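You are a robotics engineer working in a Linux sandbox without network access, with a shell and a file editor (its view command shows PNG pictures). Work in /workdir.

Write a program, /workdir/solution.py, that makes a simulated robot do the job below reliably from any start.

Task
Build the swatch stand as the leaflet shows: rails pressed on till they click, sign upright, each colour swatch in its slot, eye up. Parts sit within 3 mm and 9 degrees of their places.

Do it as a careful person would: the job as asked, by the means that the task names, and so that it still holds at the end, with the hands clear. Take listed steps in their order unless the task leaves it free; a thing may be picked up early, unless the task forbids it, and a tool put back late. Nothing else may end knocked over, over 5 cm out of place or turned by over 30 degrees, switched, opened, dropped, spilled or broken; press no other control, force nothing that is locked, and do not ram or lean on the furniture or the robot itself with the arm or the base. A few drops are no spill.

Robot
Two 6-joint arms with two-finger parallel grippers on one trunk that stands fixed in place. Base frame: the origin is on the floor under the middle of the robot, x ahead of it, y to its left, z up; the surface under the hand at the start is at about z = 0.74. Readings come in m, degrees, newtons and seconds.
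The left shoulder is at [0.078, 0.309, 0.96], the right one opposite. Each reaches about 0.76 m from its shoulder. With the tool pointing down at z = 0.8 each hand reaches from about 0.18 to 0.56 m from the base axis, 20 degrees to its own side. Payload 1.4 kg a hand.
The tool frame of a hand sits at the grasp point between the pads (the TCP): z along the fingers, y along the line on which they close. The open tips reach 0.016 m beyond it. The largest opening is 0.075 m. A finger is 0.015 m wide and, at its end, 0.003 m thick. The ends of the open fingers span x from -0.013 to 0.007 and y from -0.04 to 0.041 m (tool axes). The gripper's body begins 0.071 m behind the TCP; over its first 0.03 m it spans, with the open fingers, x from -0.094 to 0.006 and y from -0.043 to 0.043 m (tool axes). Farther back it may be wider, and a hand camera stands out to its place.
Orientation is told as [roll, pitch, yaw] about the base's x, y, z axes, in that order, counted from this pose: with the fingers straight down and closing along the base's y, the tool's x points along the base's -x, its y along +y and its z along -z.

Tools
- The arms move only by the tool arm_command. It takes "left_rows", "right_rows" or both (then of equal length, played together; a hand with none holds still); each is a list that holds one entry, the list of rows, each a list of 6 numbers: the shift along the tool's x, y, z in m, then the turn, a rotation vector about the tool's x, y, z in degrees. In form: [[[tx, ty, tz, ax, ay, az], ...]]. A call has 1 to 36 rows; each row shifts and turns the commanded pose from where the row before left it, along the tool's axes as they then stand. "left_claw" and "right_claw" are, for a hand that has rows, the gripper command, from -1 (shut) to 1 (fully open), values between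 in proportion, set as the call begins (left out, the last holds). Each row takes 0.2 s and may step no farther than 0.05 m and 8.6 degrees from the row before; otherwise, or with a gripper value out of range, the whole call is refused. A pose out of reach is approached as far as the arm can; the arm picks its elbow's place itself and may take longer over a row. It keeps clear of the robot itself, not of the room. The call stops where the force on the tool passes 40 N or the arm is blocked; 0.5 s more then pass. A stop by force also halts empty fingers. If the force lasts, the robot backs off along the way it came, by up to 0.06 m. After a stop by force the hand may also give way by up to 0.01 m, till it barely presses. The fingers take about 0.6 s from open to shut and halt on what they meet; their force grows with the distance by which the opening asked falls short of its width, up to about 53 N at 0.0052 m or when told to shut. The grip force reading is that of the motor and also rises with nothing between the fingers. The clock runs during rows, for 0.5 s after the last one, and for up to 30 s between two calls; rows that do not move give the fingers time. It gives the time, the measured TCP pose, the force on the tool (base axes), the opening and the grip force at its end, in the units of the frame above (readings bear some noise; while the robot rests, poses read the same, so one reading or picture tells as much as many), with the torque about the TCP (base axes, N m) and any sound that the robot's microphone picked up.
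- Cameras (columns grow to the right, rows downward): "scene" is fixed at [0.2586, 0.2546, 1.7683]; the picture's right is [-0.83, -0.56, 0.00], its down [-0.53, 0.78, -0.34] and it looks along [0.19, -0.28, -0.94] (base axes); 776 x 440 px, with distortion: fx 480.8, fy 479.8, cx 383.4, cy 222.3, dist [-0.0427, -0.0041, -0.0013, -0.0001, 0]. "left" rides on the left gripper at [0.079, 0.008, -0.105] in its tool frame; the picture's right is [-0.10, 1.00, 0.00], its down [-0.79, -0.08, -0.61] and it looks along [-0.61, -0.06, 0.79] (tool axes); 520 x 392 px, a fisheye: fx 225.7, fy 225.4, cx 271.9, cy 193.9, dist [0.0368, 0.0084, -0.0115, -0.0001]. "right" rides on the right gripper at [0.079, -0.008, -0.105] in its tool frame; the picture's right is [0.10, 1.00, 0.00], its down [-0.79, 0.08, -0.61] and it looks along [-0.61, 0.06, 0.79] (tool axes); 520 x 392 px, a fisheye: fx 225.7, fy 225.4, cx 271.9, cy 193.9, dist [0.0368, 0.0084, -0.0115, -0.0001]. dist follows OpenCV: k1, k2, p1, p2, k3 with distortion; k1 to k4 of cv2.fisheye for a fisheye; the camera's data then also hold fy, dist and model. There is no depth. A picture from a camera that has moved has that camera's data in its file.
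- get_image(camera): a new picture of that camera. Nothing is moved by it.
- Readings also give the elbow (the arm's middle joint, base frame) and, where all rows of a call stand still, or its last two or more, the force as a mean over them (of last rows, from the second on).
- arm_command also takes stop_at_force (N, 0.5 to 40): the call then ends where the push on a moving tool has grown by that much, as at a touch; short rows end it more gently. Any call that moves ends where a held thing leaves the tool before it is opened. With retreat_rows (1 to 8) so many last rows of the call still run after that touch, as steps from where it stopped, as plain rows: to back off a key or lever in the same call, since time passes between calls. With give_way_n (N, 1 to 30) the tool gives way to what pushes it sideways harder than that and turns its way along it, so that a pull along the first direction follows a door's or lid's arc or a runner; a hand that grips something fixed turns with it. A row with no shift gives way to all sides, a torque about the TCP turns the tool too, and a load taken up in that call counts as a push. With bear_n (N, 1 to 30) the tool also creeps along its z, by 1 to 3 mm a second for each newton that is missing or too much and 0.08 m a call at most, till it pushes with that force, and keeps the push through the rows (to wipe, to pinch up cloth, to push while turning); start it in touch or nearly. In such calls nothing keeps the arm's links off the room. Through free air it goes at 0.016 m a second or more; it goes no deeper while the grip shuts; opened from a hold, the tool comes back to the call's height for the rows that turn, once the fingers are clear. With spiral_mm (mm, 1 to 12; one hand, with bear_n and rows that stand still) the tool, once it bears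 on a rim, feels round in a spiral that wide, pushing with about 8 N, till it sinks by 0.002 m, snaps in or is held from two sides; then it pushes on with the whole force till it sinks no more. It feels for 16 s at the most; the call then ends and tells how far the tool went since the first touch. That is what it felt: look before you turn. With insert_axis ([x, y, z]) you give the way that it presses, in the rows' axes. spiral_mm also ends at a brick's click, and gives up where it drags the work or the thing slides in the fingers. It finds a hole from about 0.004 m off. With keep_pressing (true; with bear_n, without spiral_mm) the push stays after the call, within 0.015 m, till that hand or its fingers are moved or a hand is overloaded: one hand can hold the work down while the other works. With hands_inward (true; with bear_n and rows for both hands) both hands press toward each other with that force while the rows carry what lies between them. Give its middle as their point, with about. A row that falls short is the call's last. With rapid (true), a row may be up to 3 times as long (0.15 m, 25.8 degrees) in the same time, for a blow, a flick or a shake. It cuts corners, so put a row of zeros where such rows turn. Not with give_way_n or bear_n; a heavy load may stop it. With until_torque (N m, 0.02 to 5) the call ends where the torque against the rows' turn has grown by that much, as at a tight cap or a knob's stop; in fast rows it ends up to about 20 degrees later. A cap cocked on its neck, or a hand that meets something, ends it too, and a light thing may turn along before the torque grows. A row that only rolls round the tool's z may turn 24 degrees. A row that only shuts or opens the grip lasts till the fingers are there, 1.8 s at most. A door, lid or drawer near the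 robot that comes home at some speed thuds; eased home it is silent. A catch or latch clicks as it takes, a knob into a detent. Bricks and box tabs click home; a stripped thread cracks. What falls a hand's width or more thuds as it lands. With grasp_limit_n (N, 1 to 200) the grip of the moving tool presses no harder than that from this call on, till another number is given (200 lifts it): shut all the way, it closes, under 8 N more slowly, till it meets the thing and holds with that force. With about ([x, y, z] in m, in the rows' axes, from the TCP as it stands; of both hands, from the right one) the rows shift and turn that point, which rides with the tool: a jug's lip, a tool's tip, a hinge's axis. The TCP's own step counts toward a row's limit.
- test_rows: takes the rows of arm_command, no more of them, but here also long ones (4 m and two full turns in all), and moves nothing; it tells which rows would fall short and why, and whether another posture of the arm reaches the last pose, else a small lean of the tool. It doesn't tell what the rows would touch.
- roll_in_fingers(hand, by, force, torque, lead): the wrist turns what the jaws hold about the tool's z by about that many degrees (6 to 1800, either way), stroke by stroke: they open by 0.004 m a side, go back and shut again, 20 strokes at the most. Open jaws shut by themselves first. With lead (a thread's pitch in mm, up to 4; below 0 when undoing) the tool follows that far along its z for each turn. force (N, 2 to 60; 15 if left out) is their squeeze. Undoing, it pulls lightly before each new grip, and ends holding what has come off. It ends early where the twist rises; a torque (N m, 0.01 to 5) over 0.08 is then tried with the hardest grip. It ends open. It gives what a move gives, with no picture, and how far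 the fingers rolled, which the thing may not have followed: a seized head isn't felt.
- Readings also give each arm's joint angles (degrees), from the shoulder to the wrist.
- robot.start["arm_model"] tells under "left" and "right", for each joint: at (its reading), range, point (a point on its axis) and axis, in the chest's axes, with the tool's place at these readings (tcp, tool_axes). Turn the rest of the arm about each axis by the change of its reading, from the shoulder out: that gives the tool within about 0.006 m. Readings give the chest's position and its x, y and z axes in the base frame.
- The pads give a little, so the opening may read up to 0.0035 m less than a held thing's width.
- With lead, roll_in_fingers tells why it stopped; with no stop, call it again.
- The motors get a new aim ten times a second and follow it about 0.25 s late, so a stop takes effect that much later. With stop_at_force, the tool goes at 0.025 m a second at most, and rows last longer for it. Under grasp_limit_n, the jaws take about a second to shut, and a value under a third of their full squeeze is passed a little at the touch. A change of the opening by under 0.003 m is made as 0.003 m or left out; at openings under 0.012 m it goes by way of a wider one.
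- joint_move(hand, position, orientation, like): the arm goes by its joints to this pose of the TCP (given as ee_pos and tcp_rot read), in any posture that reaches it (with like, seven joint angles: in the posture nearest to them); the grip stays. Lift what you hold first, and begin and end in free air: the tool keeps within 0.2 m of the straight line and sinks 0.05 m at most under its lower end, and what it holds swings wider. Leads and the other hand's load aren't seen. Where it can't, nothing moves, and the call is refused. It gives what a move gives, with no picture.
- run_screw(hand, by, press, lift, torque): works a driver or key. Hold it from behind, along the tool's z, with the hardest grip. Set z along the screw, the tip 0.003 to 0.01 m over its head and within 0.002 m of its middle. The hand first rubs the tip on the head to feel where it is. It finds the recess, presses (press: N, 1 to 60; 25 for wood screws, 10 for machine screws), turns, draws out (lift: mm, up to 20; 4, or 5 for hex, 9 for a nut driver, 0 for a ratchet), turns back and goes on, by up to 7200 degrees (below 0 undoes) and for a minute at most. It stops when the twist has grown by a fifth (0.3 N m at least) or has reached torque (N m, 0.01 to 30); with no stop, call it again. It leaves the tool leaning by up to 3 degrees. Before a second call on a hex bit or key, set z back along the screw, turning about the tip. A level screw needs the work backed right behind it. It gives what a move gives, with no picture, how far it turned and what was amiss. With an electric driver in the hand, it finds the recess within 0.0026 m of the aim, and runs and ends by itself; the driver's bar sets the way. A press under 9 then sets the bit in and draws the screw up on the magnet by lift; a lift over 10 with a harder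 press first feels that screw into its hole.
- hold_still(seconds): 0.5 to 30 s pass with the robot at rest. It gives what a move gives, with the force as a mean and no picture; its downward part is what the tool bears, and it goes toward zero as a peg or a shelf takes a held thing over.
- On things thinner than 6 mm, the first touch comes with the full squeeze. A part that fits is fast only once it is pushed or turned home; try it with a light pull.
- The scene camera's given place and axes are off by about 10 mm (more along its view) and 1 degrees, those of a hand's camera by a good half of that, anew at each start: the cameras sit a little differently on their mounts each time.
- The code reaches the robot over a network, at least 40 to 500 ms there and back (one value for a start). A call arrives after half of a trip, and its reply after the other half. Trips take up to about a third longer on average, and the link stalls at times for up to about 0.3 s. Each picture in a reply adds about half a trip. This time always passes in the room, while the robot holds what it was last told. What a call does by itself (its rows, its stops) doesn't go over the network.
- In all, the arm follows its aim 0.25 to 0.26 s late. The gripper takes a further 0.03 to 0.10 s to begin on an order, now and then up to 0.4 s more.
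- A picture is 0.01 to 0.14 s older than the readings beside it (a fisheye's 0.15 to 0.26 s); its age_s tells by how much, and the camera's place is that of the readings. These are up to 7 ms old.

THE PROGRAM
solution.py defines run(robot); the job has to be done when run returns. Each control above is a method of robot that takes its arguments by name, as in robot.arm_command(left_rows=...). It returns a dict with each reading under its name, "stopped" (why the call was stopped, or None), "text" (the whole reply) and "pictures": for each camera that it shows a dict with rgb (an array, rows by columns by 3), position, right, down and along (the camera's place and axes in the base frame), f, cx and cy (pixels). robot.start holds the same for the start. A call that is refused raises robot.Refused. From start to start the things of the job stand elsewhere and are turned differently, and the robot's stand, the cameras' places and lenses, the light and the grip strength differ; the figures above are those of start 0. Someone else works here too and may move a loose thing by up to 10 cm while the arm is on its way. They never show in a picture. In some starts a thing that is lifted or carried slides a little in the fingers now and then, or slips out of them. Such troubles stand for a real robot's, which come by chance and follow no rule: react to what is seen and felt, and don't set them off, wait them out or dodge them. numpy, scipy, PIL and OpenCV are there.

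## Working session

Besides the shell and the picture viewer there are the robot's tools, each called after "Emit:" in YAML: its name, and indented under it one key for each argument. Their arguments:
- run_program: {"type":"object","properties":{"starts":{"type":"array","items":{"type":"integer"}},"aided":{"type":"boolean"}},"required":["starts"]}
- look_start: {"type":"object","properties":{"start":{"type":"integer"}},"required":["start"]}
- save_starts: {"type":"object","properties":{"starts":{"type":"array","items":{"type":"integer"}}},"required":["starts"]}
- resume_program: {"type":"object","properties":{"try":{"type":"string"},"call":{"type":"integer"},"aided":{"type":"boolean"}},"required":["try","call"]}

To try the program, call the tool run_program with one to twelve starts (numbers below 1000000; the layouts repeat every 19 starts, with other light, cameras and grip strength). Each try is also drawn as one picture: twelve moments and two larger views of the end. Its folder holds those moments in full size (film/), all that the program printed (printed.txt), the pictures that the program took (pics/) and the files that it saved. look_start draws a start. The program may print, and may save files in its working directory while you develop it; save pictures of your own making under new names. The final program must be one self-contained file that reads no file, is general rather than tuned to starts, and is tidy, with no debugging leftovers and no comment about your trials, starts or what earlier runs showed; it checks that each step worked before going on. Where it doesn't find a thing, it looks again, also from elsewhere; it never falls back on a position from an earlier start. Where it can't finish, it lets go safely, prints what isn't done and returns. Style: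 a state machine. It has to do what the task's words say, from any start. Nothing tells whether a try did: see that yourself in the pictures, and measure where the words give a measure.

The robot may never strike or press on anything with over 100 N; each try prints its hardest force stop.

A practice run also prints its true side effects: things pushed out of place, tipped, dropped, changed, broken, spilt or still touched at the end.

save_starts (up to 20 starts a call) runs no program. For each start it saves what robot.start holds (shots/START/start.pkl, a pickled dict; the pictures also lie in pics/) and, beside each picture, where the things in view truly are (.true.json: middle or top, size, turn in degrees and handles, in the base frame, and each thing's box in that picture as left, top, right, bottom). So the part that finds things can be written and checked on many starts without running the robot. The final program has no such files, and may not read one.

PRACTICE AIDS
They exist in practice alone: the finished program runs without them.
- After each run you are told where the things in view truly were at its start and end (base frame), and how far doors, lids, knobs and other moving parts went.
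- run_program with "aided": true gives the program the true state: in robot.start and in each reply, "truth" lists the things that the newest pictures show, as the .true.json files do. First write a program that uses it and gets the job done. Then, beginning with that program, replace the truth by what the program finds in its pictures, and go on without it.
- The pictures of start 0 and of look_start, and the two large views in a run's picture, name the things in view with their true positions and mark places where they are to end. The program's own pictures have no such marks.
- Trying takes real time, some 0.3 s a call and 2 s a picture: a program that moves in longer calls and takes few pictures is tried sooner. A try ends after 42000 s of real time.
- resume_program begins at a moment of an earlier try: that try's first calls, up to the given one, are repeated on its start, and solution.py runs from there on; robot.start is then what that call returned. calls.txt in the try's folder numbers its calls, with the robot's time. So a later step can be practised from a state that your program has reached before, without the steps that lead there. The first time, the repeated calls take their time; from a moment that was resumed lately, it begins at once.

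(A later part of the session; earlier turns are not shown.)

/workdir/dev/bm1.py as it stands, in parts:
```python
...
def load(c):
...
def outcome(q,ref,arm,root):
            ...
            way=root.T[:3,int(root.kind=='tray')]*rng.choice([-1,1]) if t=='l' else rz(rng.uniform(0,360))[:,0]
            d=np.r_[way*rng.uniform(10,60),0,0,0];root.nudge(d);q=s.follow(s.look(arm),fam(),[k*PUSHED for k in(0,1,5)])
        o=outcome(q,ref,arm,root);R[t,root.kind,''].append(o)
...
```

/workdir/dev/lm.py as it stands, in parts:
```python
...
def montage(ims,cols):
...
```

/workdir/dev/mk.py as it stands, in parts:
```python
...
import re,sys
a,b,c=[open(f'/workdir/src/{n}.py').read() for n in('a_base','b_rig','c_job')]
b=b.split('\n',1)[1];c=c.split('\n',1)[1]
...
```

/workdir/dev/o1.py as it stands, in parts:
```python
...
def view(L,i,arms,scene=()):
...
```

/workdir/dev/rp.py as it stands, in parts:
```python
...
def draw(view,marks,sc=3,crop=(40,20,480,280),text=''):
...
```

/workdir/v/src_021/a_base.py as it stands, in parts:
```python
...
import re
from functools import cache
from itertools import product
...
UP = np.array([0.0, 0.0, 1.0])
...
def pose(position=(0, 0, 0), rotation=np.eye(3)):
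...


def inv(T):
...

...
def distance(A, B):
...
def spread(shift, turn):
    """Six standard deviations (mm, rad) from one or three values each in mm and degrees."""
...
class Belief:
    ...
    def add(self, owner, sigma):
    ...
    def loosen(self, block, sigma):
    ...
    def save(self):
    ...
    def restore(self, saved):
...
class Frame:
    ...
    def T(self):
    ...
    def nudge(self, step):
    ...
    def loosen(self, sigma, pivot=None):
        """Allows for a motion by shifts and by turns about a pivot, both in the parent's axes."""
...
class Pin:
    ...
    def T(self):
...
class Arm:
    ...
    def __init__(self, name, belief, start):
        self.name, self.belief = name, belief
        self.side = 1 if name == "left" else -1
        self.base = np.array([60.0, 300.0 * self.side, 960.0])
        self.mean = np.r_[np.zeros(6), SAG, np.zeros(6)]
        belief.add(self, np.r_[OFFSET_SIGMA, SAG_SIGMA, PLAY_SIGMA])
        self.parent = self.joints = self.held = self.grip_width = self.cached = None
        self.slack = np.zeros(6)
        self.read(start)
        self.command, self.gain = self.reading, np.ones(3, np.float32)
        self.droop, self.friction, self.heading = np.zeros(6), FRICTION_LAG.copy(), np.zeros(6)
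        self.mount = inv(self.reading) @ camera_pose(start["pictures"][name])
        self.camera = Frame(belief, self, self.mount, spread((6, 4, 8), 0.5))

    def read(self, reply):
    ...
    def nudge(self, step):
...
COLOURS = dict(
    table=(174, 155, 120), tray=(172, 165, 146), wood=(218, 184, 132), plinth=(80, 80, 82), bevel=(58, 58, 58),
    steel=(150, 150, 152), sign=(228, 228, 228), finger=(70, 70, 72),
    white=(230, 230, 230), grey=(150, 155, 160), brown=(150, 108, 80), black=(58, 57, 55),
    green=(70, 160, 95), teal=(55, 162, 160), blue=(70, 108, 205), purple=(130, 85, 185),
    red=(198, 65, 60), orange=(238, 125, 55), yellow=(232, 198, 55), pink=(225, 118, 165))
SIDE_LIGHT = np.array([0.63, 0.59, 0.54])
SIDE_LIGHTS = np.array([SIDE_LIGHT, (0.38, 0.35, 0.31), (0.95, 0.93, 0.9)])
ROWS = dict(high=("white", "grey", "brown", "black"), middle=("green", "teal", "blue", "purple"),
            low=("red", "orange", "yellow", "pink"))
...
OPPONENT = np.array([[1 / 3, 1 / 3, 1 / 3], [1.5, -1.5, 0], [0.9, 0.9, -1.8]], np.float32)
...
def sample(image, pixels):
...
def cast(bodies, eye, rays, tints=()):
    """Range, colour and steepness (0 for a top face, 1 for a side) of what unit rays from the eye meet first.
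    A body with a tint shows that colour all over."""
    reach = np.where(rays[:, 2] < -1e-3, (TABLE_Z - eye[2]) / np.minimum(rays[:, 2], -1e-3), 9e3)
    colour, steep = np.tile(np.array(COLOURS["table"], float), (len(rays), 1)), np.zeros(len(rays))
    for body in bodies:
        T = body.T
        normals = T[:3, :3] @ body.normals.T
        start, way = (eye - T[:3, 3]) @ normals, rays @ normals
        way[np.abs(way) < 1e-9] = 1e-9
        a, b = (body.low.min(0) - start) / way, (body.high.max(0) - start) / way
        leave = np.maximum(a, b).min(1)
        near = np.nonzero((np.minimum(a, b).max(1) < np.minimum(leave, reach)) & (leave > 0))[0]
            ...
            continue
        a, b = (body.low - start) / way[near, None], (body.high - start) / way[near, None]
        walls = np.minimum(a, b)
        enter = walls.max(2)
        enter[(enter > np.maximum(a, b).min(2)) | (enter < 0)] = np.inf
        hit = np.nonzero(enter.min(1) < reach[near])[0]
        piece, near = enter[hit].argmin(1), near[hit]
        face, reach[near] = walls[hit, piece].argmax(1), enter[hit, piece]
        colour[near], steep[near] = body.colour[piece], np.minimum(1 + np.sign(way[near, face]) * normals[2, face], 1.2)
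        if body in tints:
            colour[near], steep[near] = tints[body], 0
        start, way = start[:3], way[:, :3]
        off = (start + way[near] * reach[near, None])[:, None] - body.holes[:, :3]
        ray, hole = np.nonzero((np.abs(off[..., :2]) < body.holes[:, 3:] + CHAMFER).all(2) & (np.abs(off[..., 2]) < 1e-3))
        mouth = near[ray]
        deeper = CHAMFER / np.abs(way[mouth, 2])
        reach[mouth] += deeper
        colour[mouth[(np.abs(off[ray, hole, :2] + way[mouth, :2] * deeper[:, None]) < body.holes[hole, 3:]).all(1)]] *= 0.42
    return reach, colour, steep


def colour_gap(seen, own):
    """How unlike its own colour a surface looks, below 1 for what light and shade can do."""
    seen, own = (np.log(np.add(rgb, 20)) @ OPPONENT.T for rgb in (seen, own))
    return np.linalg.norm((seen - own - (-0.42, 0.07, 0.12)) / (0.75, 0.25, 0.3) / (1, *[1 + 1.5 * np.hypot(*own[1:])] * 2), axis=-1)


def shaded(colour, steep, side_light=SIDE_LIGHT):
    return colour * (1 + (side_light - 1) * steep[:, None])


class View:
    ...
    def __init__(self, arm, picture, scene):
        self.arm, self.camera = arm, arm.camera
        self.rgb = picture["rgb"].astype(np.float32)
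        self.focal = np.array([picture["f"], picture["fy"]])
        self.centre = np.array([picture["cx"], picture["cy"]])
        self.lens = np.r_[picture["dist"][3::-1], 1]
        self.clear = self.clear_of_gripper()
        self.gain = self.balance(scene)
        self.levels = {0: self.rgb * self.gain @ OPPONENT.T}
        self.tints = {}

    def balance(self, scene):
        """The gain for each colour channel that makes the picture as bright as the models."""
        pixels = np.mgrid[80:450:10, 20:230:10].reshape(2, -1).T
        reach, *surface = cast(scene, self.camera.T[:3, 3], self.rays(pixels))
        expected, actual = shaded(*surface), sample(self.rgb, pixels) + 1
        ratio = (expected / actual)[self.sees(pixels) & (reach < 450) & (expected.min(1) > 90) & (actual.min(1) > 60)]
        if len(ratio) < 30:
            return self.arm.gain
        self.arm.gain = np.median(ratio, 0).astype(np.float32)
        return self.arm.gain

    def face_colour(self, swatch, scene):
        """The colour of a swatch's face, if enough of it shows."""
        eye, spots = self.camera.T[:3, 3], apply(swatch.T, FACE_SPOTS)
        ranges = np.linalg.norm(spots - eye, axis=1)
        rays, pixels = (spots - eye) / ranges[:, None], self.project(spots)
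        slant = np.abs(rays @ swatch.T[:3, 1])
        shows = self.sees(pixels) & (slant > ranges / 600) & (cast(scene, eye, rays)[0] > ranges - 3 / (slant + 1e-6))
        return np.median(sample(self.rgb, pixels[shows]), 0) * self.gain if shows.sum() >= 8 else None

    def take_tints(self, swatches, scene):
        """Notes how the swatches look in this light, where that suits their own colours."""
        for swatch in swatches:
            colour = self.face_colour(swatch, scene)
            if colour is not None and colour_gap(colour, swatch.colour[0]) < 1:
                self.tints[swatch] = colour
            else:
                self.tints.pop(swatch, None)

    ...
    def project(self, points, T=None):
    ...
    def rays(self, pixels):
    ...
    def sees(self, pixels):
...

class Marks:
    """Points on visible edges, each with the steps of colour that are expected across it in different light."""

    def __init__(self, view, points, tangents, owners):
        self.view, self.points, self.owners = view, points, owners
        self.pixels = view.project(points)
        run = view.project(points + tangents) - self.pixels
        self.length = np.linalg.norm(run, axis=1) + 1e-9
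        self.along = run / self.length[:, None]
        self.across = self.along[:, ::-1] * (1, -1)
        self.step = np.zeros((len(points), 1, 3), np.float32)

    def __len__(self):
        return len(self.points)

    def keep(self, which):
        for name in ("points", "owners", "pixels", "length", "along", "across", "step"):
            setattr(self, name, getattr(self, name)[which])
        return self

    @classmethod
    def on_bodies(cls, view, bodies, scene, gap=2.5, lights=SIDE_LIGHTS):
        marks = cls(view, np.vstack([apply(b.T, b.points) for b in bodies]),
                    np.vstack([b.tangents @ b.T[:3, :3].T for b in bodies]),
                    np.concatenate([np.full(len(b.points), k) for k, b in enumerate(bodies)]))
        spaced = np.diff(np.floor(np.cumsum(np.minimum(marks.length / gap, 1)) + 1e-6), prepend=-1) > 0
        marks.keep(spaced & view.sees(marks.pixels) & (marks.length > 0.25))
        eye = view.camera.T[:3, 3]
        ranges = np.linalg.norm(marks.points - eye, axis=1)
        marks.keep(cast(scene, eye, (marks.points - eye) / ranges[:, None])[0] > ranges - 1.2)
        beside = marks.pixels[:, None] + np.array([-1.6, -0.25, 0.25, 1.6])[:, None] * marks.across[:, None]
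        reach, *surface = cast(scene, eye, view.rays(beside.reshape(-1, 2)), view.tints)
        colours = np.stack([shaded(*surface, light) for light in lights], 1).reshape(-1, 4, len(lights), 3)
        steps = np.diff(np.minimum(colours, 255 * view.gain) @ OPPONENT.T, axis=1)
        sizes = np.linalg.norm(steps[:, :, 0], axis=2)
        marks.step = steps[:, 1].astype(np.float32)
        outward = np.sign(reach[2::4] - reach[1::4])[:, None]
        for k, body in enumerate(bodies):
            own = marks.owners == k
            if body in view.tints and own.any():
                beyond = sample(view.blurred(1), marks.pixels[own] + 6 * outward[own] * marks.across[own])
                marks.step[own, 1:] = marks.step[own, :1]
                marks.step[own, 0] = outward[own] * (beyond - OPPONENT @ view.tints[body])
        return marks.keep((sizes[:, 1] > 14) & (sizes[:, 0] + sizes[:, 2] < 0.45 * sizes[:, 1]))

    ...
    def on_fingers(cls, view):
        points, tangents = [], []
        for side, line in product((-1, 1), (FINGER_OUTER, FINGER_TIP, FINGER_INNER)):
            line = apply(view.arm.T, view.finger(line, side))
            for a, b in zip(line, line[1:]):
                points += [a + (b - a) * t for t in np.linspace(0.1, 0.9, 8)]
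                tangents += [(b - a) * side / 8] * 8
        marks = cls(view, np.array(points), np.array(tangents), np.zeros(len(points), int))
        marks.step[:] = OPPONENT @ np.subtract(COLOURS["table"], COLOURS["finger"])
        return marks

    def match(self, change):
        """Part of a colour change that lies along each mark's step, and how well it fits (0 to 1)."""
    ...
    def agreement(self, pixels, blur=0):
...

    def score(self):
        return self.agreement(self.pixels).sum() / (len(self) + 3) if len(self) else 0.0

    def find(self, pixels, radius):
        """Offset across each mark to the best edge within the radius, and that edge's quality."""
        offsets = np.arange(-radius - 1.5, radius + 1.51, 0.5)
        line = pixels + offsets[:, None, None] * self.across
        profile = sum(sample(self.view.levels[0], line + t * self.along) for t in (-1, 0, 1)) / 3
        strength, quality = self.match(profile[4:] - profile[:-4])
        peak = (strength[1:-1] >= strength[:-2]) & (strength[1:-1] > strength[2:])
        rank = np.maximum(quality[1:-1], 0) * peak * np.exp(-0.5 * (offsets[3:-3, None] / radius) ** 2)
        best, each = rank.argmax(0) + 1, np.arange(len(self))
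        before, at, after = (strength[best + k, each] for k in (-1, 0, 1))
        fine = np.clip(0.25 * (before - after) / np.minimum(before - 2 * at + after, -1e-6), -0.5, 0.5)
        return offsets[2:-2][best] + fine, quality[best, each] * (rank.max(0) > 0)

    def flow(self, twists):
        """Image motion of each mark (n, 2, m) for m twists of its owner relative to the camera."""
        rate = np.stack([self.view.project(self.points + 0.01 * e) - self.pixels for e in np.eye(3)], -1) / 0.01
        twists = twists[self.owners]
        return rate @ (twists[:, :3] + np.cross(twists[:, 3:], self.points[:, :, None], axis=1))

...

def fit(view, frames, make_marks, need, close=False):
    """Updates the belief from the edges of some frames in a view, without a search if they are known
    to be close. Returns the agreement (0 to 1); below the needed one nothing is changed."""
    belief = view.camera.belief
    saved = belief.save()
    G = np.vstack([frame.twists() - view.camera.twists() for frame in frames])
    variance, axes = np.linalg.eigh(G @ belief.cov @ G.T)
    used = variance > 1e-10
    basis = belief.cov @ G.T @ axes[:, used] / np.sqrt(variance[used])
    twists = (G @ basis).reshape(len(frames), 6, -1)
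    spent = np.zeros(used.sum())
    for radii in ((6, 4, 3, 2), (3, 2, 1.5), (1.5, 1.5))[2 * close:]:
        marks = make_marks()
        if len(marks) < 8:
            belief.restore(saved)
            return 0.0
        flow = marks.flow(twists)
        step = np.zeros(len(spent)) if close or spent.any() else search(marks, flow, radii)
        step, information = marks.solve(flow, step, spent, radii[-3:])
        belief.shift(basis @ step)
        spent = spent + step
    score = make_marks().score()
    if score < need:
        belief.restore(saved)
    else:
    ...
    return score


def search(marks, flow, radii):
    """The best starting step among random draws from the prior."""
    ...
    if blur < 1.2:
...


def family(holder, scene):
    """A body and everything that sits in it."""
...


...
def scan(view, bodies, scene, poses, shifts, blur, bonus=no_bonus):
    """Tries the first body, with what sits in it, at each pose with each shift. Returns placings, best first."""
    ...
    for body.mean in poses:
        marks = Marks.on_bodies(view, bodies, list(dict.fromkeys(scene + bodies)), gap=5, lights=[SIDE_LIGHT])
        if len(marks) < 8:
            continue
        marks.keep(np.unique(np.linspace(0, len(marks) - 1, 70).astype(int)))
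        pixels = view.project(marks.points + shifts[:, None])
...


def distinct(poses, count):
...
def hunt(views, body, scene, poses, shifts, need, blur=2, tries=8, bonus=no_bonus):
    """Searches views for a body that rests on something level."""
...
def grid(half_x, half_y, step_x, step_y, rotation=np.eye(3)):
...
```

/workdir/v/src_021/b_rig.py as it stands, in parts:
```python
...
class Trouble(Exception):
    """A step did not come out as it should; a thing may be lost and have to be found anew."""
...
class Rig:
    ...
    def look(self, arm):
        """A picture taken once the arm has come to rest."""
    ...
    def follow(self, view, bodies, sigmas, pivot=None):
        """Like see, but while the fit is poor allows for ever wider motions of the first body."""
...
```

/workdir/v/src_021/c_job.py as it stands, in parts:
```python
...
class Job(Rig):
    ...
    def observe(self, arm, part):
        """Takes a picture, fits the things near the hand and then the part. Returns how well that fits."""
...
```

```bash
cd /workdir; python3 - <<'E'
import re
p='src/a_base.py';t=open(p).read()
def rep(a,b):
    global t
    assert t.count(a)==1,(t.count(a),a);t=t.replace(a,b)
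rep('''SIDE_LIGHTS = np.array([SIDE_LIGHT, (0.38, 0.35, 0.31), (0.95, 0.93, 0.9)])
''','''OTHER_LIGHTS = np.array([(0.38, 0.35, 0.31), (0.95, 0.93, 0.9)])
''')
rep('''        self.command, self.gain = self.reading, np.ones(3, np.float32)
''','''        self.command, self.gain, self.sides = self.reading, np.ones(3, np.float32), np.tile(SIDE_LIGHT, (8, 1))
''')
rep('''    """Range, colour and steepness (0 for a top face, 1 for a side) of what unit rays from the eye meet first.
    A body with a tint shows that colour all over."""''','''    """Range, colour and outward normal of what unit rays from the eye meet first.
    A body with a tint shows that colour all over, as a top face does."""''')
rep('''    colour, steep = np.tile(np.array(COLOURS["table"], float), (len(rays), 1)), np.zeros(len(rays))''',
'''    colour, facing = np.tile(np.array(COLOURS["table"], float), (len(rays), 1)), np.tile(UP, (len(rays), 1))''')
rep('''        colour[near], steep[near] = body.colour[piece], np.minimum(1 + np.sign(way[near, face]) * normals[2, face], 1.2)
        if body in tints:
            colour[near], steep[near] = tints[body], 0''','''        colour[near], facing[near] = body.colour[piece], -np.sign(way[near, face, None]) * normals.T[face]
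        if body in tints:
            colour[near], facing[near] = tints[body], UP''')
rep("    return reach, colour, steep\n","    return reach, colour, facing\n")
rep('''def colour_gap(seen, own):
    """How unlike its own colour a surface looks, below 1 for what light and shade can do."""
    seen, own = (np.log(np.add(rgb, 20)) @ OPPONENT.T for rgb in (seen, own))
    return np.linalg.norm((seen - own - (-0.42, 0.07, 0.12)) / (0.75, 0.25, 0.3) / (1, *[1 + 1.5 * np.hypot(*own[1:])] * 2), axis=-1)


def shaded(colour, steep, side_light=SIDE_LIGHT):
    return colour * (1 + (side_light - 1) * steep[:, None])
''','''def colour_gap(seen, own, limit, light):
    """How unlike its own colour a surface looks, below 1 for what shade or this much light can do."""
    lit = np.minimum([own * SIDE_LIGHT / SIDE_LIGHT[1] * k for k in np.linspace(0.59, max(light, 0.59), 4)], limit)
    seen, lit, own = (np.log(np.add(rgb, 20)) @ OPPONENT.T for rgb in (seen, lit, own))
    return np.linalg.norm((seen - lit) / (0.75, 0.25, 0.3) / (1, *[1 + 1.5 * np.hypot(*own[1:])] * 2), axis=-1).min()


def octant(facing):
    return np.round(np.arctan2(facing[..., 1], facing[..., 0]) / (np.pi / 4)).astype(int) % 8


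def shaded(colour, facing, side_light):
    return colour * (1 + (side_light - 1) * np.minimum(1 - facing[:, 2:], 1.2))
''')
rep('''        self.gain = self.balance(scene)
''','''        self.gain, self.sides = self.measure_light(scene)
''')
a=t.index('    def balance(self, scene):');b=t.index('    def face_colour(')
t=t[:a]+'''    def measure_light(self, scene):
        """The gain for each colour channel that makes top faces as bright as the models,
        and how much light falls on the side faces of each octant."""
        arm, pixels = self.arm, np.mgrid[50:480:6, 20:240:6].reshape(2, -1).T
        reach, colour, facing = cast(scene, self.camera.T[:3, 3], self.rays(pixels))
        actual = sample(self.rgb, pixels) + 1
        usable = self.sees(pixels) & (reach < 450) & (colour.min(1) > 110)
        top = usable & (facing[:, 2] > 0.9) & (actual.min(1) > 60)
        if top.sum() > 60:
            arm.gain = np.median((colour / actual)[top], 0).astype(np.float32)
        light, arm.sides = actual * arm.gain / colour, arm.sides.copy()
        side = usable & (np.abs(facing[:, 2]) < 0.3) & (light.min(1) > 0.3) & (np.ptp(np.log(light / SIDE_LIGHT), axis=1) < 0.4)
        for k in range(8):
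            some = light[side & (octant(facing) == k)]
            if len(some) > 15:
                arm.sides[k] = np.percentile(some, 60, 0)
        return arm.gain, arm.sides

'''+t[b:]
rep('''            if colour is not None and colour_gap(colour, swatch.colour[0]) < 1:''','''            if colour is not None and colour_gap(colour, swatch.colour[0], 255 * self.gain, 1.3 * self.sides.max()) < 1:''')
rep('''gap=2.5, lights=SIDE_LIGHTS):''','''gap=2.5, lights=OTHER_LIGHTS):''')
rep('''        reach, *surface = cast(scene, eye, view.rays(beside.reshape(-1, 2)), view.tints)
        colours = np.stack([shaded(*surface, light) for light in lights], 1).reshape(-1, 4, len(lights), 3)
''','''        reach, colour, facing = cast(scene, eye, view.rays(beside.reshape(-1, 2)), view.tints)
        lights = [view.sides[octant(facing)], *lights]
        colours = np.stack([shaded(colour, facing, light) for light in lights], 1).reshape(-1, 4, len(lights), 3)
''')
rep("gap=5, lights=[SIDE_LIGHT])","gap=5, lights=())")
rep('''        self.view, self.points, self.owners = view, points, owners
''','''        self.view, self.points, self.tangents, self.owners = view, points, tangents, owners
''')
rep('''("points", "owners", "pixels"''','''("points", "tangents", "owners", "pixels"''')
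open(p,'w').write(t)
E
cat > dev/bm2.py <<'E'
from bm1 import *
def parts(m,root):
    g=m.agreement(m.pixels);T=m.tangents@root.T[:3,:3];T=np.abs(T)/np.linalg.norm(T,axis=1)[:,None]
    return [g.sum()/(len(g)+3)]+[x for a in(0,1) for x in(g[T[:,a]<.5].sum(),(T[:,a]<.5).sum())]
out=[]
for i,c in enumerate(cases):
    s,arm,part,root=load(c);fam=family(root,s.scene);v=s.look(arm);s.see(v,*fam);ref=inv(arm.camera.T)@root.T;out.append((i,root.kind,c[0][-1] in'56','ok',parts(Marks.on_bodies(v,fam,s.scene),root),v.sides[:,1]))
    rng=np.random.default_rng(i)
    for k in range(2):
        s,arm,part,root=load(c);fam=family(root,s.scene);root.nudge(np.r_[root.T[:3,int(root.kind=='tray')]*rng.choice([-1,1])*rng.uniform(12,60),0,0,0]);v=s.look(arm);q=s.see(v,*fam)
        if outcome(q,ref,arm,root)=='BAD': out.append((i,root.kind,c[0][-1] in'56','bad',parts(Marks.on_bodies(v,fam,s.scene),root),0))
pickle.dump(out,open('/tmp/bm2.pk','wb'))
E
cd dev; export OMP_NUM_THREADS=1; (python3 bm1.py ../v/bm.pk ab > /tmp/o1 & python3 bm2.py ../v/bm.pk x; wait); cat /tmp/o1; python3 - <<'E'
import pickle,numpy as np
np.set_printoptions(precision=2,suppress=True,linewidth=200)
o=pickle.load(open('/tmp/bm2.pk','rb'))
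for kind in('plinth','rail','tray'):
  for hard in(0,1):
    for g in('ok','bad'):
        x=np.array([r[4] for r in o if r[1]==kind and r[3]==g and r[2]==hard])
        if len(x): print(kind,hard,g,len(x),'all',np.percentile(x[:,0],[0,10,50,90,100]),'cross',np.percentile(np.minimum(x[:,1]/(x[:,2]+1),x[:,3]/(x[:,4]+1)),[0,10,50,90,100]),'n',np.percentile(np.minimum(x[:,2],x[:,4]),[0,10,50]))
E
```

```text
b plinth  118 {'ok': 116, 'rej': 1, 'BAD': 1}
b rail  20 {'ok': 17, 'BAD': 2, 'rej': 1}
b tray  21 {'ok': 21}
score part rail carry False 16 [0.54 0.6  0.74]
score part rail carry True 4 [0.59 0.62 0.75]
score part rail check False 15 [0.82 0.85 0.87]
score part rail check True 4 [0.59 0.6  0.69]
score part sign carry False 8 [0.76 0.84 0.92]
score part sign carry True 1 [0.8 0.8 0.8]
score part sign check False 5 [0.85 0.87 0.91]
score part sign pick False 5 [0.14 0.34 0.68]
score part sign pick True 1 [0.82 0.82 0.82]
score part swatch carry False 25 [0.39 0.55 0.83]
score part swatch carry True 6 [0.51 0.63 0.83]
score part swatch check False 23 [0.76 0.83 0.88]
score part swatch check True 1 [0.84 0.84 0.84]
score part swatch pick False 13 [0.56 0.66 0.75]
score part swatch pick True 2 [0.07 0.14 0.42]
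score plinth False 99 [0.6  0.66 0.75]
score plinth True 19 [0.6  0.63 0.72]
score rail False 16 [0.64 0.66 0.75]
score rail True 4 [0.58 0.62 0.74]
score tray False 18 [0.71 0.77 0.85]
score tray True 3 [0.67 0.68 0.73]
time 43
plinth 0 ok 99 all [0.6  0.67 0.75 0.83 0.91] cross [0.51 0.66 0.74 0.82 0.91] n [ 19.   49.8 183. ]
plinth 0 bad 120 all [0.4  0.44 0.57 0.69 0.82] cross [-0.02  0.01  0.05  0.17  0.44] n [ 24.  43. 106.]
plinth 1 ok 19 all [0.6  0.62 0.71 0.84 0.89] cross [0.51 0.59 0.7  0.84 0.89] n [ 25.   44.4 124. ]
plinth 1 bad 28 all [0.43 0.44 0.56 0.7  0.74] cross [-0.02 -0.    0.04  0.12  0.36] n [24.  51.7 90.5]
rail 0 ok 16 all [0.64 0.66 0.75 0.85 0.89] cross [0.13 0.59 0.73 0.81 0.83] n [ 2.  14.5 38.5]
rail 0 bad 30 all [0.41 0.47 0.53 0.65 0.68] cross [-0.08 -0.01  0.07  0.18  0.25] n [10. 13. 36.]
rail 1 ok 4 all [0.57 0.62 0.74 0.75 0.75] cross [0.57 0.61 0.72 0.73 0.74] n [30.  30.3 40. ]
rail 1 bad 6 all [0.5  0.52 0.56 0.6  0.62] cross [0.1  0.11 0.2  0.34 0.36] n [25.  29.5 48.5]
tray 0 ok 18 all [0.69 0.77 0.85 0.9  0.93] cross [0.67 0.72 0.82 0.9  0.93] n [ 66.   79.6 237. ]
tray 0 bad 27 all [0.42 0.46 0.58 0.72 0.82] cross [-0.    0.04  0.12  0.3   0.39] n [ 62.   73.8 158. ]
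tray 1 ok 3 all [0.67 0.68 0.73 0.88 0.92] cross [0.52 0.56 0.73 0.84 0.87] n [ 95. 127. 255.]
tray 1 bad 5 all [0.4  0.42 0.5  0.78 0.81] cross [0.03 0.06 0.21 0.33 0.37] n [ 85. 103. 159.]
```

```bash
cd /workdir; cat > dev/ed.py <<'E'
class Ed:
    def __init__(s,n): s.p=f'/workdir/src/{n}.py';s.t=open(s.p).read()
    def __enter__(s): return s
    def __exit__(s,e,*a):
        if not e: compile(s.t,s.p,'exec');open(s.p,'w').write(s.t)
    def rep(s,a,b,n=1): assert s.t.count(a)==n,(s.t.count(a),a);s.t=s.t.replace(a,b)
    def span(s,a,b,new):
        assert s.t.count(a)==1,(s.t.count(a),a);i=s.t.index(a);j=s.t.index(b,i+1) if b else len(s.t);s.t=s.t[:i]+new+s.t[j:]
E
cd dev; python3 - <<'E'
from ed import Ed
with Ed('a_base') as e:
    e.span('class Marks:','    @classmethod\n    def on_bodies','''class Marks:
    """Points on visible edges, each with the steps of colour that are expected across it in different light
    and with the axes of its body along which a shift would show there."""

    def __init__(self, view, points, tangents, owners, axes):
        self.view, self.points, self.owners = view, points, owners
        self.pixels = view.project(points)
        run = view.project(points + tangents) - self.pixels
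        self.length = np.linalg.norm(run, axis=1) + 1e-9
        self.along = run / self.length[:, None]
        self.across = self.along[:, ::-1] * (1, -1)
        self.crosses = np.abs(tangents @ axes) < 0.5 * np.linalg.norm(tangents, axis=1, keepdims=True)
        self.step = np.zeros((len(points), 1, 3), np.float32)

    def __len__(self):
        return len(self.points)

    def only(self, which):
        some = copy(self)
        vars(some).update({name: value[which] for name, value in vars(self).items() if name != "view"})
        return some

''')
    e.rep("from functools","from copy import copy\nfrom functools")
    e.rep("for k, b in enumerate(bodies)]))","for k, b in enumerate(bodies)]), bodies[0].T[:3, :3])")
    e.rep("        marks.keep(spaced","        marks = marks.only(spaced")
    e.rep("        marks.keep(cast","        marks = marks.only(cast")
    e.rep("return marks.keep(","return marks.only(")
    e.rep("        marks.keep(np.unique","        marks = marks.only(np.unique")
    e.rep("np.zeros(len(points), int))","np.zeros(len(points), int), np.zeros((3, 3)))")
    e.span("    def score(self):","    def find(",'''    def scores(self, pixels, blur=0):
        """The mean agreement of the marks that show a shift along x, y and z, and that of all."""
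        agreement = self.agreement(pixels, blur)
        mean = agreement.sum(-1, keepdims=True) / (len(self) + 3)
        return np.concatenate([(agreement @ self.crosses + 4 * mean) / (self.crosses.sum(0) + 4) + 0.05, mean], -1)

    def score(self):
        return self.scores(self.pixels).min() if len(self) else 0.0

''')
    e.span("    def flow(self, twists):","def fit(",'''    def link(self, twists):
        """Notes how each mark moves, in space and in the picture, with m twists of its owner relative to the camera."""
        rate = np.stack([self.view.project(self.points + 0.01 * e) - self.pixels for e in np.eye(3)], -1) / 0.01
        twists = twists[self.owners]
        self.motion = twists[:, :3] + np.cross(twists[:, 3:], self.points[:, :, None], axis=1)
        self.slope = np.einsum("nc,ncd,ndm->nm", self.across, rate, self.motion)

    def moved(self, steps):
        return self.view.project(self.points + np.tensordot(steps, self.motion, (-1, -1)))

    def information(self, weight):
        """What the marks tell, in units of the prior; their errors are taken to average out only in part."""
        weight = weight * min(1, 25 / (weight.sum() + 1e-9)) / EDGE_NOISE ** 2
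        return self.slope.T @ (self.slope * weight[:, None]) + np.eye(self.slope.shape[1]), weight

    def solve(self, step, spent, radii):
        """Robust least squares for a step in units of the prior, of which some is spent already."""
        for radius in radii:
            offset, quality = self.find(self.moved(step), radius)
            wanted, noise = self.slope @ step + offset, max(radius / 4, EDGE_NOISE)
            for scale in (2 * noise, noise, noise):
                information, weight = self.information(quality / (1 + ((wanted - self.slope @ step) / scale) ** 2))
                step = np.linalg.solve(information, self.slope.T @ (weight * wanted) - spent)
        return step, information


''')
    e.rep('''        flow = marks.flow(twists)
        step = np.zeros(len(spent)) if close or spent.any() else search(marks, flow, radii)
        step, information = marks.solve(flow, step, spent, radii[-3:])
''','''        marks.link(twists)
        step = np.zeros(len(spent)) if close or spent.any() else search(marks, radii)
        step, information = marks.solve(step, spent, radii[-3:])
''')
    e.span("def search(marks","def family(",'''def search(marks, radii):
    """The best starting step among random draws: first from the prior, then along the edges that fit."""
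    random = np.random.default_rng(0)
    some = marks.only(np.argsort(random.random(len(marks)) * (marks.crosses @ marks.crosses.sum(0).clip(1) ** -1.0 + 1e-9) ** -0.7)[:200])
    best = none = np.zeros(marks.slope.shape[1])
    weight = np.zeros(len(marks))
    for tries in (8, 4):
        root = np.linalg.cholesky(np.linalg.inv(marks.information(weight)[0]))
        blur = np.sqrt(2 * np.mean(np.sum((some.slope @ root) ** 2, 1)))
        if blur < 1.2:
            break
        draws = best + np.vstack([none, 1.3 * random.normal(size=(int(min(300 * tries, 60 * blur ** 2)), len(none))) @ root.T])
        scores = some.agreement(some.moved(draws), 2).mean(1)
        steps = [best] + [some.solve(draws[k], none, radii)[0] for k in np.argsort(-scores)[:tries]]
        best = max(steps, key=lambda step: marks.scores(marks.moved(step)).mean() - 0.002 * step @ step)
        scores = marks.scores(marks.moved(best))[:3]
        if scores.min() > 0.55:
            break
        weight = 1.0 * ~marks.crosses[:, scores.argmin()]
    return best


''')
E
export OMP_NUM_THREADS=1;(python3 bm1.py ../v/bm.pk ab v > /tmp/o1 & python3 bm1.py ../v/bm.pk lm v >/tmp/o2; wait); cat /tmp/o1 /tmp/o2
```

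```text
b 89 ('021_start104', 387, 'pick', 'left', 'orange swatch') tray 0.77 [-7. -4.] [-0. -8. -0.]
b plinth  118 {'ok': 118}
b rail  20 {'ok': 19, 'rej': 1}
b tray  21 {'ok': 20, 'BAD': 1}
score part rail carry False 16 [0.54 0.6  0.74]
score part rail carry True 4 [0.48 0.51 0.71]
score part rail check False 15 [0.75 0.84 0.87]
score part rail check True 4 [0.38 0.45 0.61]
score part sign carry False 8 [0.76 0.84 0.92]
score part sign carry True 1 [0.78 0.78 0.78]
score part sign check False 5 [0.85 0.87 0.91]
score part sign pick False 5 [0.14 0.34 0.66]
score part sign pick True 1 [0.79 0.79 0.79]
score part swatch carry False 25 [0.39 0.5  0.83]
score part swatch carry True 6 [0.51 0.6  0.8 ]
score part swatch check False 23 [0.72 0.83 0.88]
score part swatch check True 1 [0.84 0.84 0.84]
score part swatch pick False 13 [0.42 0.5  0.71]
score part swatch pick True 2 [0.07 0.14 0.39]
score plinth False 99 [0.58 0.64 0.74]
score plinth True 19 [0.6  0.62 0.72]
score rail False 16 [0.55 0.65 0.74]
score rail True 4 [0.58 0.62 0.74]
score tray False 18 [0.71 0.77 0.85]
score tray True 3 [0.58 0.61 0.73]
time 47
m 3 ('021_start100', 101, 'pick', 'left', 'high rail') high rail 0.6 [ 12. -37.] [40. -0.  0.]
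l 28 ('021_start102', 62, 'pick', 'left', 'low rail') low rail 0.46 [  4. -54.] [40.  0. -0.]
l 29 ('021_start102', 102, 'pick', 'right', 'middle rail') middle rail 0.44 [  0. -35.] [40. -0. -0.]
l 48 ('021_start102', 300, 'check', 'left', 'green swatch') plinth 0.42 [40.  1.] [-40.  -0.   0.]
m 49 ('021_start102', 327, 'check', 'left', 'teal swatch') plinth 0.49 [-32.  26.] [40.  0. -0.]
l 50 ('021_start102', 353, 'check', 'left', 'blue swatch') plinth 0.42 [-52.  -1.] [40. -0.  0.]
m 50 ('021_start102', 353, 'check', 'left', 'blue swatch') plinth 0.4 [-56. -17.] [40.  0. -0.]
l 52 ('021_start102', 530, 'check', 'left', 'sign') plinth 0.41 [-39.  -1.] [40. -0.  0.]
l 70 ('021_start103', 538, 'carry', 'left', 'sign') plinth 0.45 [-46.  -0.] [40. -0.  0.]
l 71 ('021_start103', 562, 'carry', 'left', 'sign') plinth 0.47 [-36.  -0.] [40. -0.  0.]
l 77 ('021_start103', 427, 'check', 'left', 'red swatch') plinth 0.52 [38.  0.] [-40.  -0.   0.]
m 82 ('021_start106', 60, 'carry', 'right', 'low rail') plinth 0.41 [12. 58.] [ -0. -21.   0.]
m 87 ('021_start104', 106, 'pick', 'left', 'high rail') high rail 0.47 [16. 30.] [-40.  -0.   0.]
m 88 ('021_start104', 227, 'pick', 'right', 'black swatch') tray 0.46 [-17. -41.] [ -0. -16.  -0.]
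m 89 ('021_start104', 387, 'pick', 'left', 'orange swatch') tray 0.75 [ -1. -11.] [-0. -8. -0.]
l 90 ('021_start104', 437, 'pick', 'right', 'pink swatch') tray 0.41 [ 1. 44.] [ 0. 13. -0.]
m 97 ('021_start104', 264, 'carry', 'left', 'green swatch') plinth 0.48 [-58.  -7.] [40.  0. -0.]
m 107 ('021_start104', 432, 'check', 'left', 'yellow swatch') plinth 0.41 [-47.  -1.] [41.  0. -0.]
m 113 ('021_start107', 140, 'pick', 'left', 'high rail') high rail 0.58 [25. 32.] [-40.  -0.   0.]
l 132 ('021_start107', 359, 'check', 'left', 'blue swatch') plinth 0.41 [-50.   1.] [41.  0.  0.]
m 134 ('021_start107', 416, 'check', 'left', 'red swatch') plinth 0.49 [-47. -13.] [40.  1. -0.]
l 140 ('021_start105', 90, 'pick', 'right', 'middle rail') middle rail 0.63 [ -1. -41.] [41. -0.  0.]
l 141 ('021_start105', 128, 'pick', 'left', 'high rail') high rail 0.68 [ -1. -60.] [-40.   0.  -0.]
l 150 ('021_start105', 394, 'carry', 'right', 'blue swatch') plinth 0.42 [-56.   3.] [40.  0.  0.]
l 151 ('021_start105', 447, 'carry', 'left', 'red swatch') plinth 0.6 [-28.   1.] [39.  0. -0.]
l plinth  118 {'ok': 75, 'rej': 34, 'BAD': 9}
l rail  20 {'rej': 6, 'ok': 10, 'BAD': 4}
l tray  21 {'ok': 12, 'rej': 8, 'BAD': 1}
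m plinth  118 {'ok': 80, 'rej': 32, 'BAD': 6}
m rail  20 {'rej': 5, 'ok': 12, 'BAD': 3}
m tray  21 {'ok': 12, 'rej': 7, 'BAD': 2}
time 164
```

```bash
cd /workdir; python3 - <<'E'
import glob,re,numpy as np
for d in sorted(glob.glob('runs/019*')+glob.glob('runs/02[01]*')):
    st='';out={}
    for l in open(d+'/say.txt'):
        if l.startswith('=='): st=l.split()[2]
        m=re.match(r'\s+see (\d+) (\w+ swatch|\w+ rail|sign) ([\d.]+) OK (\d+) d \[(.*?)\] \[(.*?)\]',l)
        if m and st in('carry','insert','hand_over'):
            v=np.array(m[5].split(),float);r=np.array(m[6].split(),float);q=float(m[3])
            if m[1] not in out or q>out[m[1]][1]+.06: out[m[1]]=(m[2][:4],q,v,r)
    print(d[5:],'; '.join(f'{n} {a} {q} {v.round().astype(int).tolist()} {r.round().astype(int).tolist()}'.replace(' ','',0).replace(', ',',') for n,(a,q,v,r) in out.items() if np.linalg.norm(v)>5 or np.linalg.norm(r)>5)[:600])
E
```

```text
019_start0 195 brow 0.55 [-2,7,-4] [1,0,0]; 415 red  0.82 [2,4,4] [1,-1,1]; 443 red  0.86 [1,4,4] [1,-1,1]
019_start17 488 oran 0.89 [0,2,5] [0,-2,0]
019_start3 
019_start4 131 midd 0.88 [3,5,-2] [0,0,0]; 483 red  0.49 [-7,0,9] [0,26,0]
020_start0 91 sign 0.67 [2,-5,-5] [-2,-1,2]
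020_start4 106 sign 0.68 [4,-5,-2] [-1,-2,1]; 144 sign 0.63 [2,-5,-2] [-1,-1,2]
020_start6 98 sign 0.67 [3,-5,-3] [-1,-1,1]
020_start9 56 sign 0.69 [-1,-5,-2] [-1,-1,1]; 91 sign 0.75 [4,-8,-2] [-3,-1,2]
021_start100 
021_start101 60 low  0.68 [-6,0,0] [-1,0,0]; 91 midd 0.73 [34,1,-2] [0,0,-1]; 92 midd 0.57 [7,0,1] [1,0,1]; 94 midd 0.78 [-5,-2,-2] [0,0,0]; 121 high 0.65 [-31,2,1] [2,-1,-1]; 122 high 0.6 [-6,-1,0] [-2,0,1]; 214 whit 0.54 [-3,5,-4] [1,1,0]; 243 grey 0.63 [-34,2,-2] [0,-1,-1]; 246 grey 0.61 [0,-1,0] [-5,1,0]; 303 brow 0.62 [36,-1,-1] [-2,0,0]; 332 blac 0.73 [37,-1,-1] [-1,-1,-1]; 486 blac 0.7 [-11,-2,-4] [0,2,0]; 489 blac 0.79 [-7,-2,-2] [0,1,0]
021_start102 
021_start103 
021_start104 368 red  0.91 [3,-4,-1] [0,0,-1]
021_start105 199 grey 0.5 [8,-2,-48] [-2,4,-4]; 202 grey 0.55 [11,-3,-6] [-1,-1,0]; 553 yell 0.9 [-13,2,0] [0,0,0]
021_start106 
021_start107 
```

```bash
cd /workdir/dev; python3 - <<'E'
from ed import Ed
with Ed('a_base') as e:
    e.rep("distinct(scan(view, [body], scene, poses, shifts, blur, bonus), tries)]","distinct(scan(view, family(body, scene), scene, poses, shifts, blur, bonus), tries)]")
with Ed('b_rig') as e:
    e.span("    def follow(self",None,'''    def follow(self, view, bodies, sigmas, pivot=None):
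        """Like see, but while the fit is poor allows for ever wider motions of the first body."""
        start, before, best, result = self.belief.save(), bodies[0].mean, 0.0, None
        for sigma in sigmas:
            bodies[0].loosen(sigma, pivot)
            score = self.see(view, *bodies)
            shift, angle = distance(before, bodies[0].mean)
            if score > max(best + 0.06, 0.35 + (shift + angle) / 80):
                best, result = score, self.belief.save()
            self.belief.restore(start)
            if best > 0.72:
                break
        self.belief.restore(result or start)
        return best

    def keep_track(self, view, bodies):
        """Fits something that stands free, with what sits in it, to a view. Raises Trouble if it stands elsewhere."""
        body, start = bodies[0], self.belief.save()
        before, score = body.T, self.follow(view, bodies, [0 * PUSHED, PUSHED])
        if score < 0.62:
            result = self.belief.save()
            self.belief.restore(start)
            poses = [pose(before[:3, 3], rz(turn) @ before[:3, :3]) for turn in range(-24, 25, 4)]
            if not hunt([view], body, self.scene, poses, grid(110, 110, 5, 5), max(score + 0.1, 0.55)):
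                self.belief.restore(result)
                if not score:
                    raise Trouble(f"the {body.name} is not where it was", body)
        if np.any(np.greater(distance(before, body.T), (20, 8))):
            raise Trouble(f"the {body.name} has moved")
''')
with Ed('c_job') as e:
    e.span("    def observe(self","    # ----",'''    def observe(self, arm, part):
        """Takes a picture, fits the things near the hand and then the part. Returns how well that fits."""
        view = self.look(arm)
        needed = self.plinth if part.parent in self.arms and part is self.arm.held and self.placing else part.parent
        for holder in (*self.trays.values(), self.plinth):
            bodies = [body for body in family(holder, self.scene) if body is not part]
            if needed in bodies:
                self.keep_track(view, bodies)
            elif holder is not part and np.linalg.norm((holder.T - arm.T)[:2, 3]) < 200:
                self.see(view, *bodies, need=0.55)
        if part.parent in self.arms:
            edge_on = part.parent is arm and part.kind != "rail"
            return self.follow(view, [part], [k * SLID for k in ((0,) if edge_on else (1, 5, 14))], TIPS)
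        if part.parent:
            return self.see(view, *family(part, self.scene))
        self.keep_track(view, family(part, self.scene))

''')
    e.rep('''        if not self.observe(arm, body):
            raise Trouble(f"the {body.name} did not come along", body)
''','''        self.observe(arm, body)
''')
    e.rep('''            if not self.observe(arm, part) and part.kind in ("rail", "plinth"):
                raise Trouble(f"the {part.name} is not where it was", part)
''','''            self.observe(arm, part)
''')
E
python3 - <<'E'
t=open('bm1.py').read()
t=t.replace("q=s.follow(s.look(arm),fam(),[k*PUSHED for k in(0,1,5)])","q=1\n            try: s.keep_track(s.look(arm),fam())\n            except Trouble as e: q=not e.lost")
t=t.replace("rng.uniform(10,60),0,0,0]","rng.uniform(10,100 if t=='m' else 60),0,0,np.radians(rng.uniform(-15,15)*(t=='m'))]")
open('bm1.py','w').write(t)
E
export OMP_NUM_THREADS=1;(python3 bm1.py ../v/bm.pk l v > /tmp/o1 & python3 bm1.py ../v/bm.pk m v >/tmp/o2; wait); cat /tmp/o1 /tmp/o2
```

```text
Traceback (most recent call last):
  File "/workdir/dev/bm1.py", line 28, in <module>
    try: s.keep_track(s.look(arm),fam())
         ~~~~~~~~~~~~^^^^^^^^^^^^^^^^^^^
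  File "/workdir/src/b_rig.py", line 232, in keep_track
    before, score = body.T, self.follow(view, bodies, [0 * PUSHED, PUSHED])
                                                           ^^^^^^
NameError: name 'PUSHED' is not defined
Traceback (most recent call last):
  File "/workdir/dev/bm1.py", line 28, in <module>
    try: s.keep_track(s.look(arm),fam())
         ~~~~~~~~~~~~^^^^^^^^^^^^^^^^^^^
  File "/workdir/src/b_rig.py", line 232, in keep_track
    before, score = body.T, self.follow(view, bodies, [0 * PUSHED, PUSHED])
                                                           ^^^^^^
NameError: name 'PUSHED' is not defined
```

```bash
cd /workdir/dev; python3 - <<'E'
from ed import Ed
with Ed('b_rig') as e: e.rep("DRAG = 0.15\n","DRAG = 0.15\nPUSHED = spread((1.5, 1.5, 0), (0, 0, 0.6))\n")
with Ed('c_job') as e: e.rep("PUSHED = spread((1.5, 1.5, 0), (0, 0, 0.6))\n","")
E
export OMP_NUM_THREADS=1;(python3 bm1.py ../v/bm.pk l v > /tmp/o1 & python3 bm1.py ../v/bm.pk m v >/tmp/o2; wait); cat /tmp/o1 /tmp/o2
```

```text
l 140 ('021_start105', 90, 'pick', 'right', 'middle rail') middle rail 1 [ -1. -41.] [41. -0.  0.]
l 142 ('021_start105', 163, 'pick', 'left', 'white swatch') tray 1 [ -0. -15.] [ -0. -15.  -0.]
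l 151 ('021_start105', 447, 'carry', 'left', 'red swatch') plinth 1 [-28.   1.] [39.  0. -0.]
l plinth  118 {'ok': 117, 'BAD': 1}
l rail  20 {'ok': 18, 'rej': 1, 'BAD': 1}
l tray  21 {'ok': 20, 'BAD': 1}
time 421
m 89 ('021_start104', 387, 'pick', 'left', 'orange swatch') tray 1 [-70. -36.] [-1. -9. -1.]
m 151 ('021_start105', 447, 'carry', 'left', 'red swatch') plinth 1 [-42.   2.] [40.  1. -0.]
m plinth  118 {'ok': 116, 'BAD': 1, 'rej': 1}
m rail  20 {'ok': 19, 'rej': 1}
m tray  21 {'ok': 18, 'rej': 2, 'BAD': 1}
time 431
```

```bash
cd /workdir/dev; cat > bm3.py <<'E'
from bm1 import *
ims=[]
for i in map(int,sys.argv[2].split(',')):
    s,arm,part,root=load(cases[i]);v=s.look(arm);fam=family(root,s.scene);m=Marks.on_bodies(v,fam,s.scene)
    ims.append(draw(v,[m],1.8,text=f'{i} {m.scores(m.pixels)}'))
cv2.imwrite('/workdir/v/a.png',montage(ims,2))
E
OMP_NUM_THREADS=1 python3 bm3.py ../v/bm.pk 89,140,142,151
```

```text
(no output)
```

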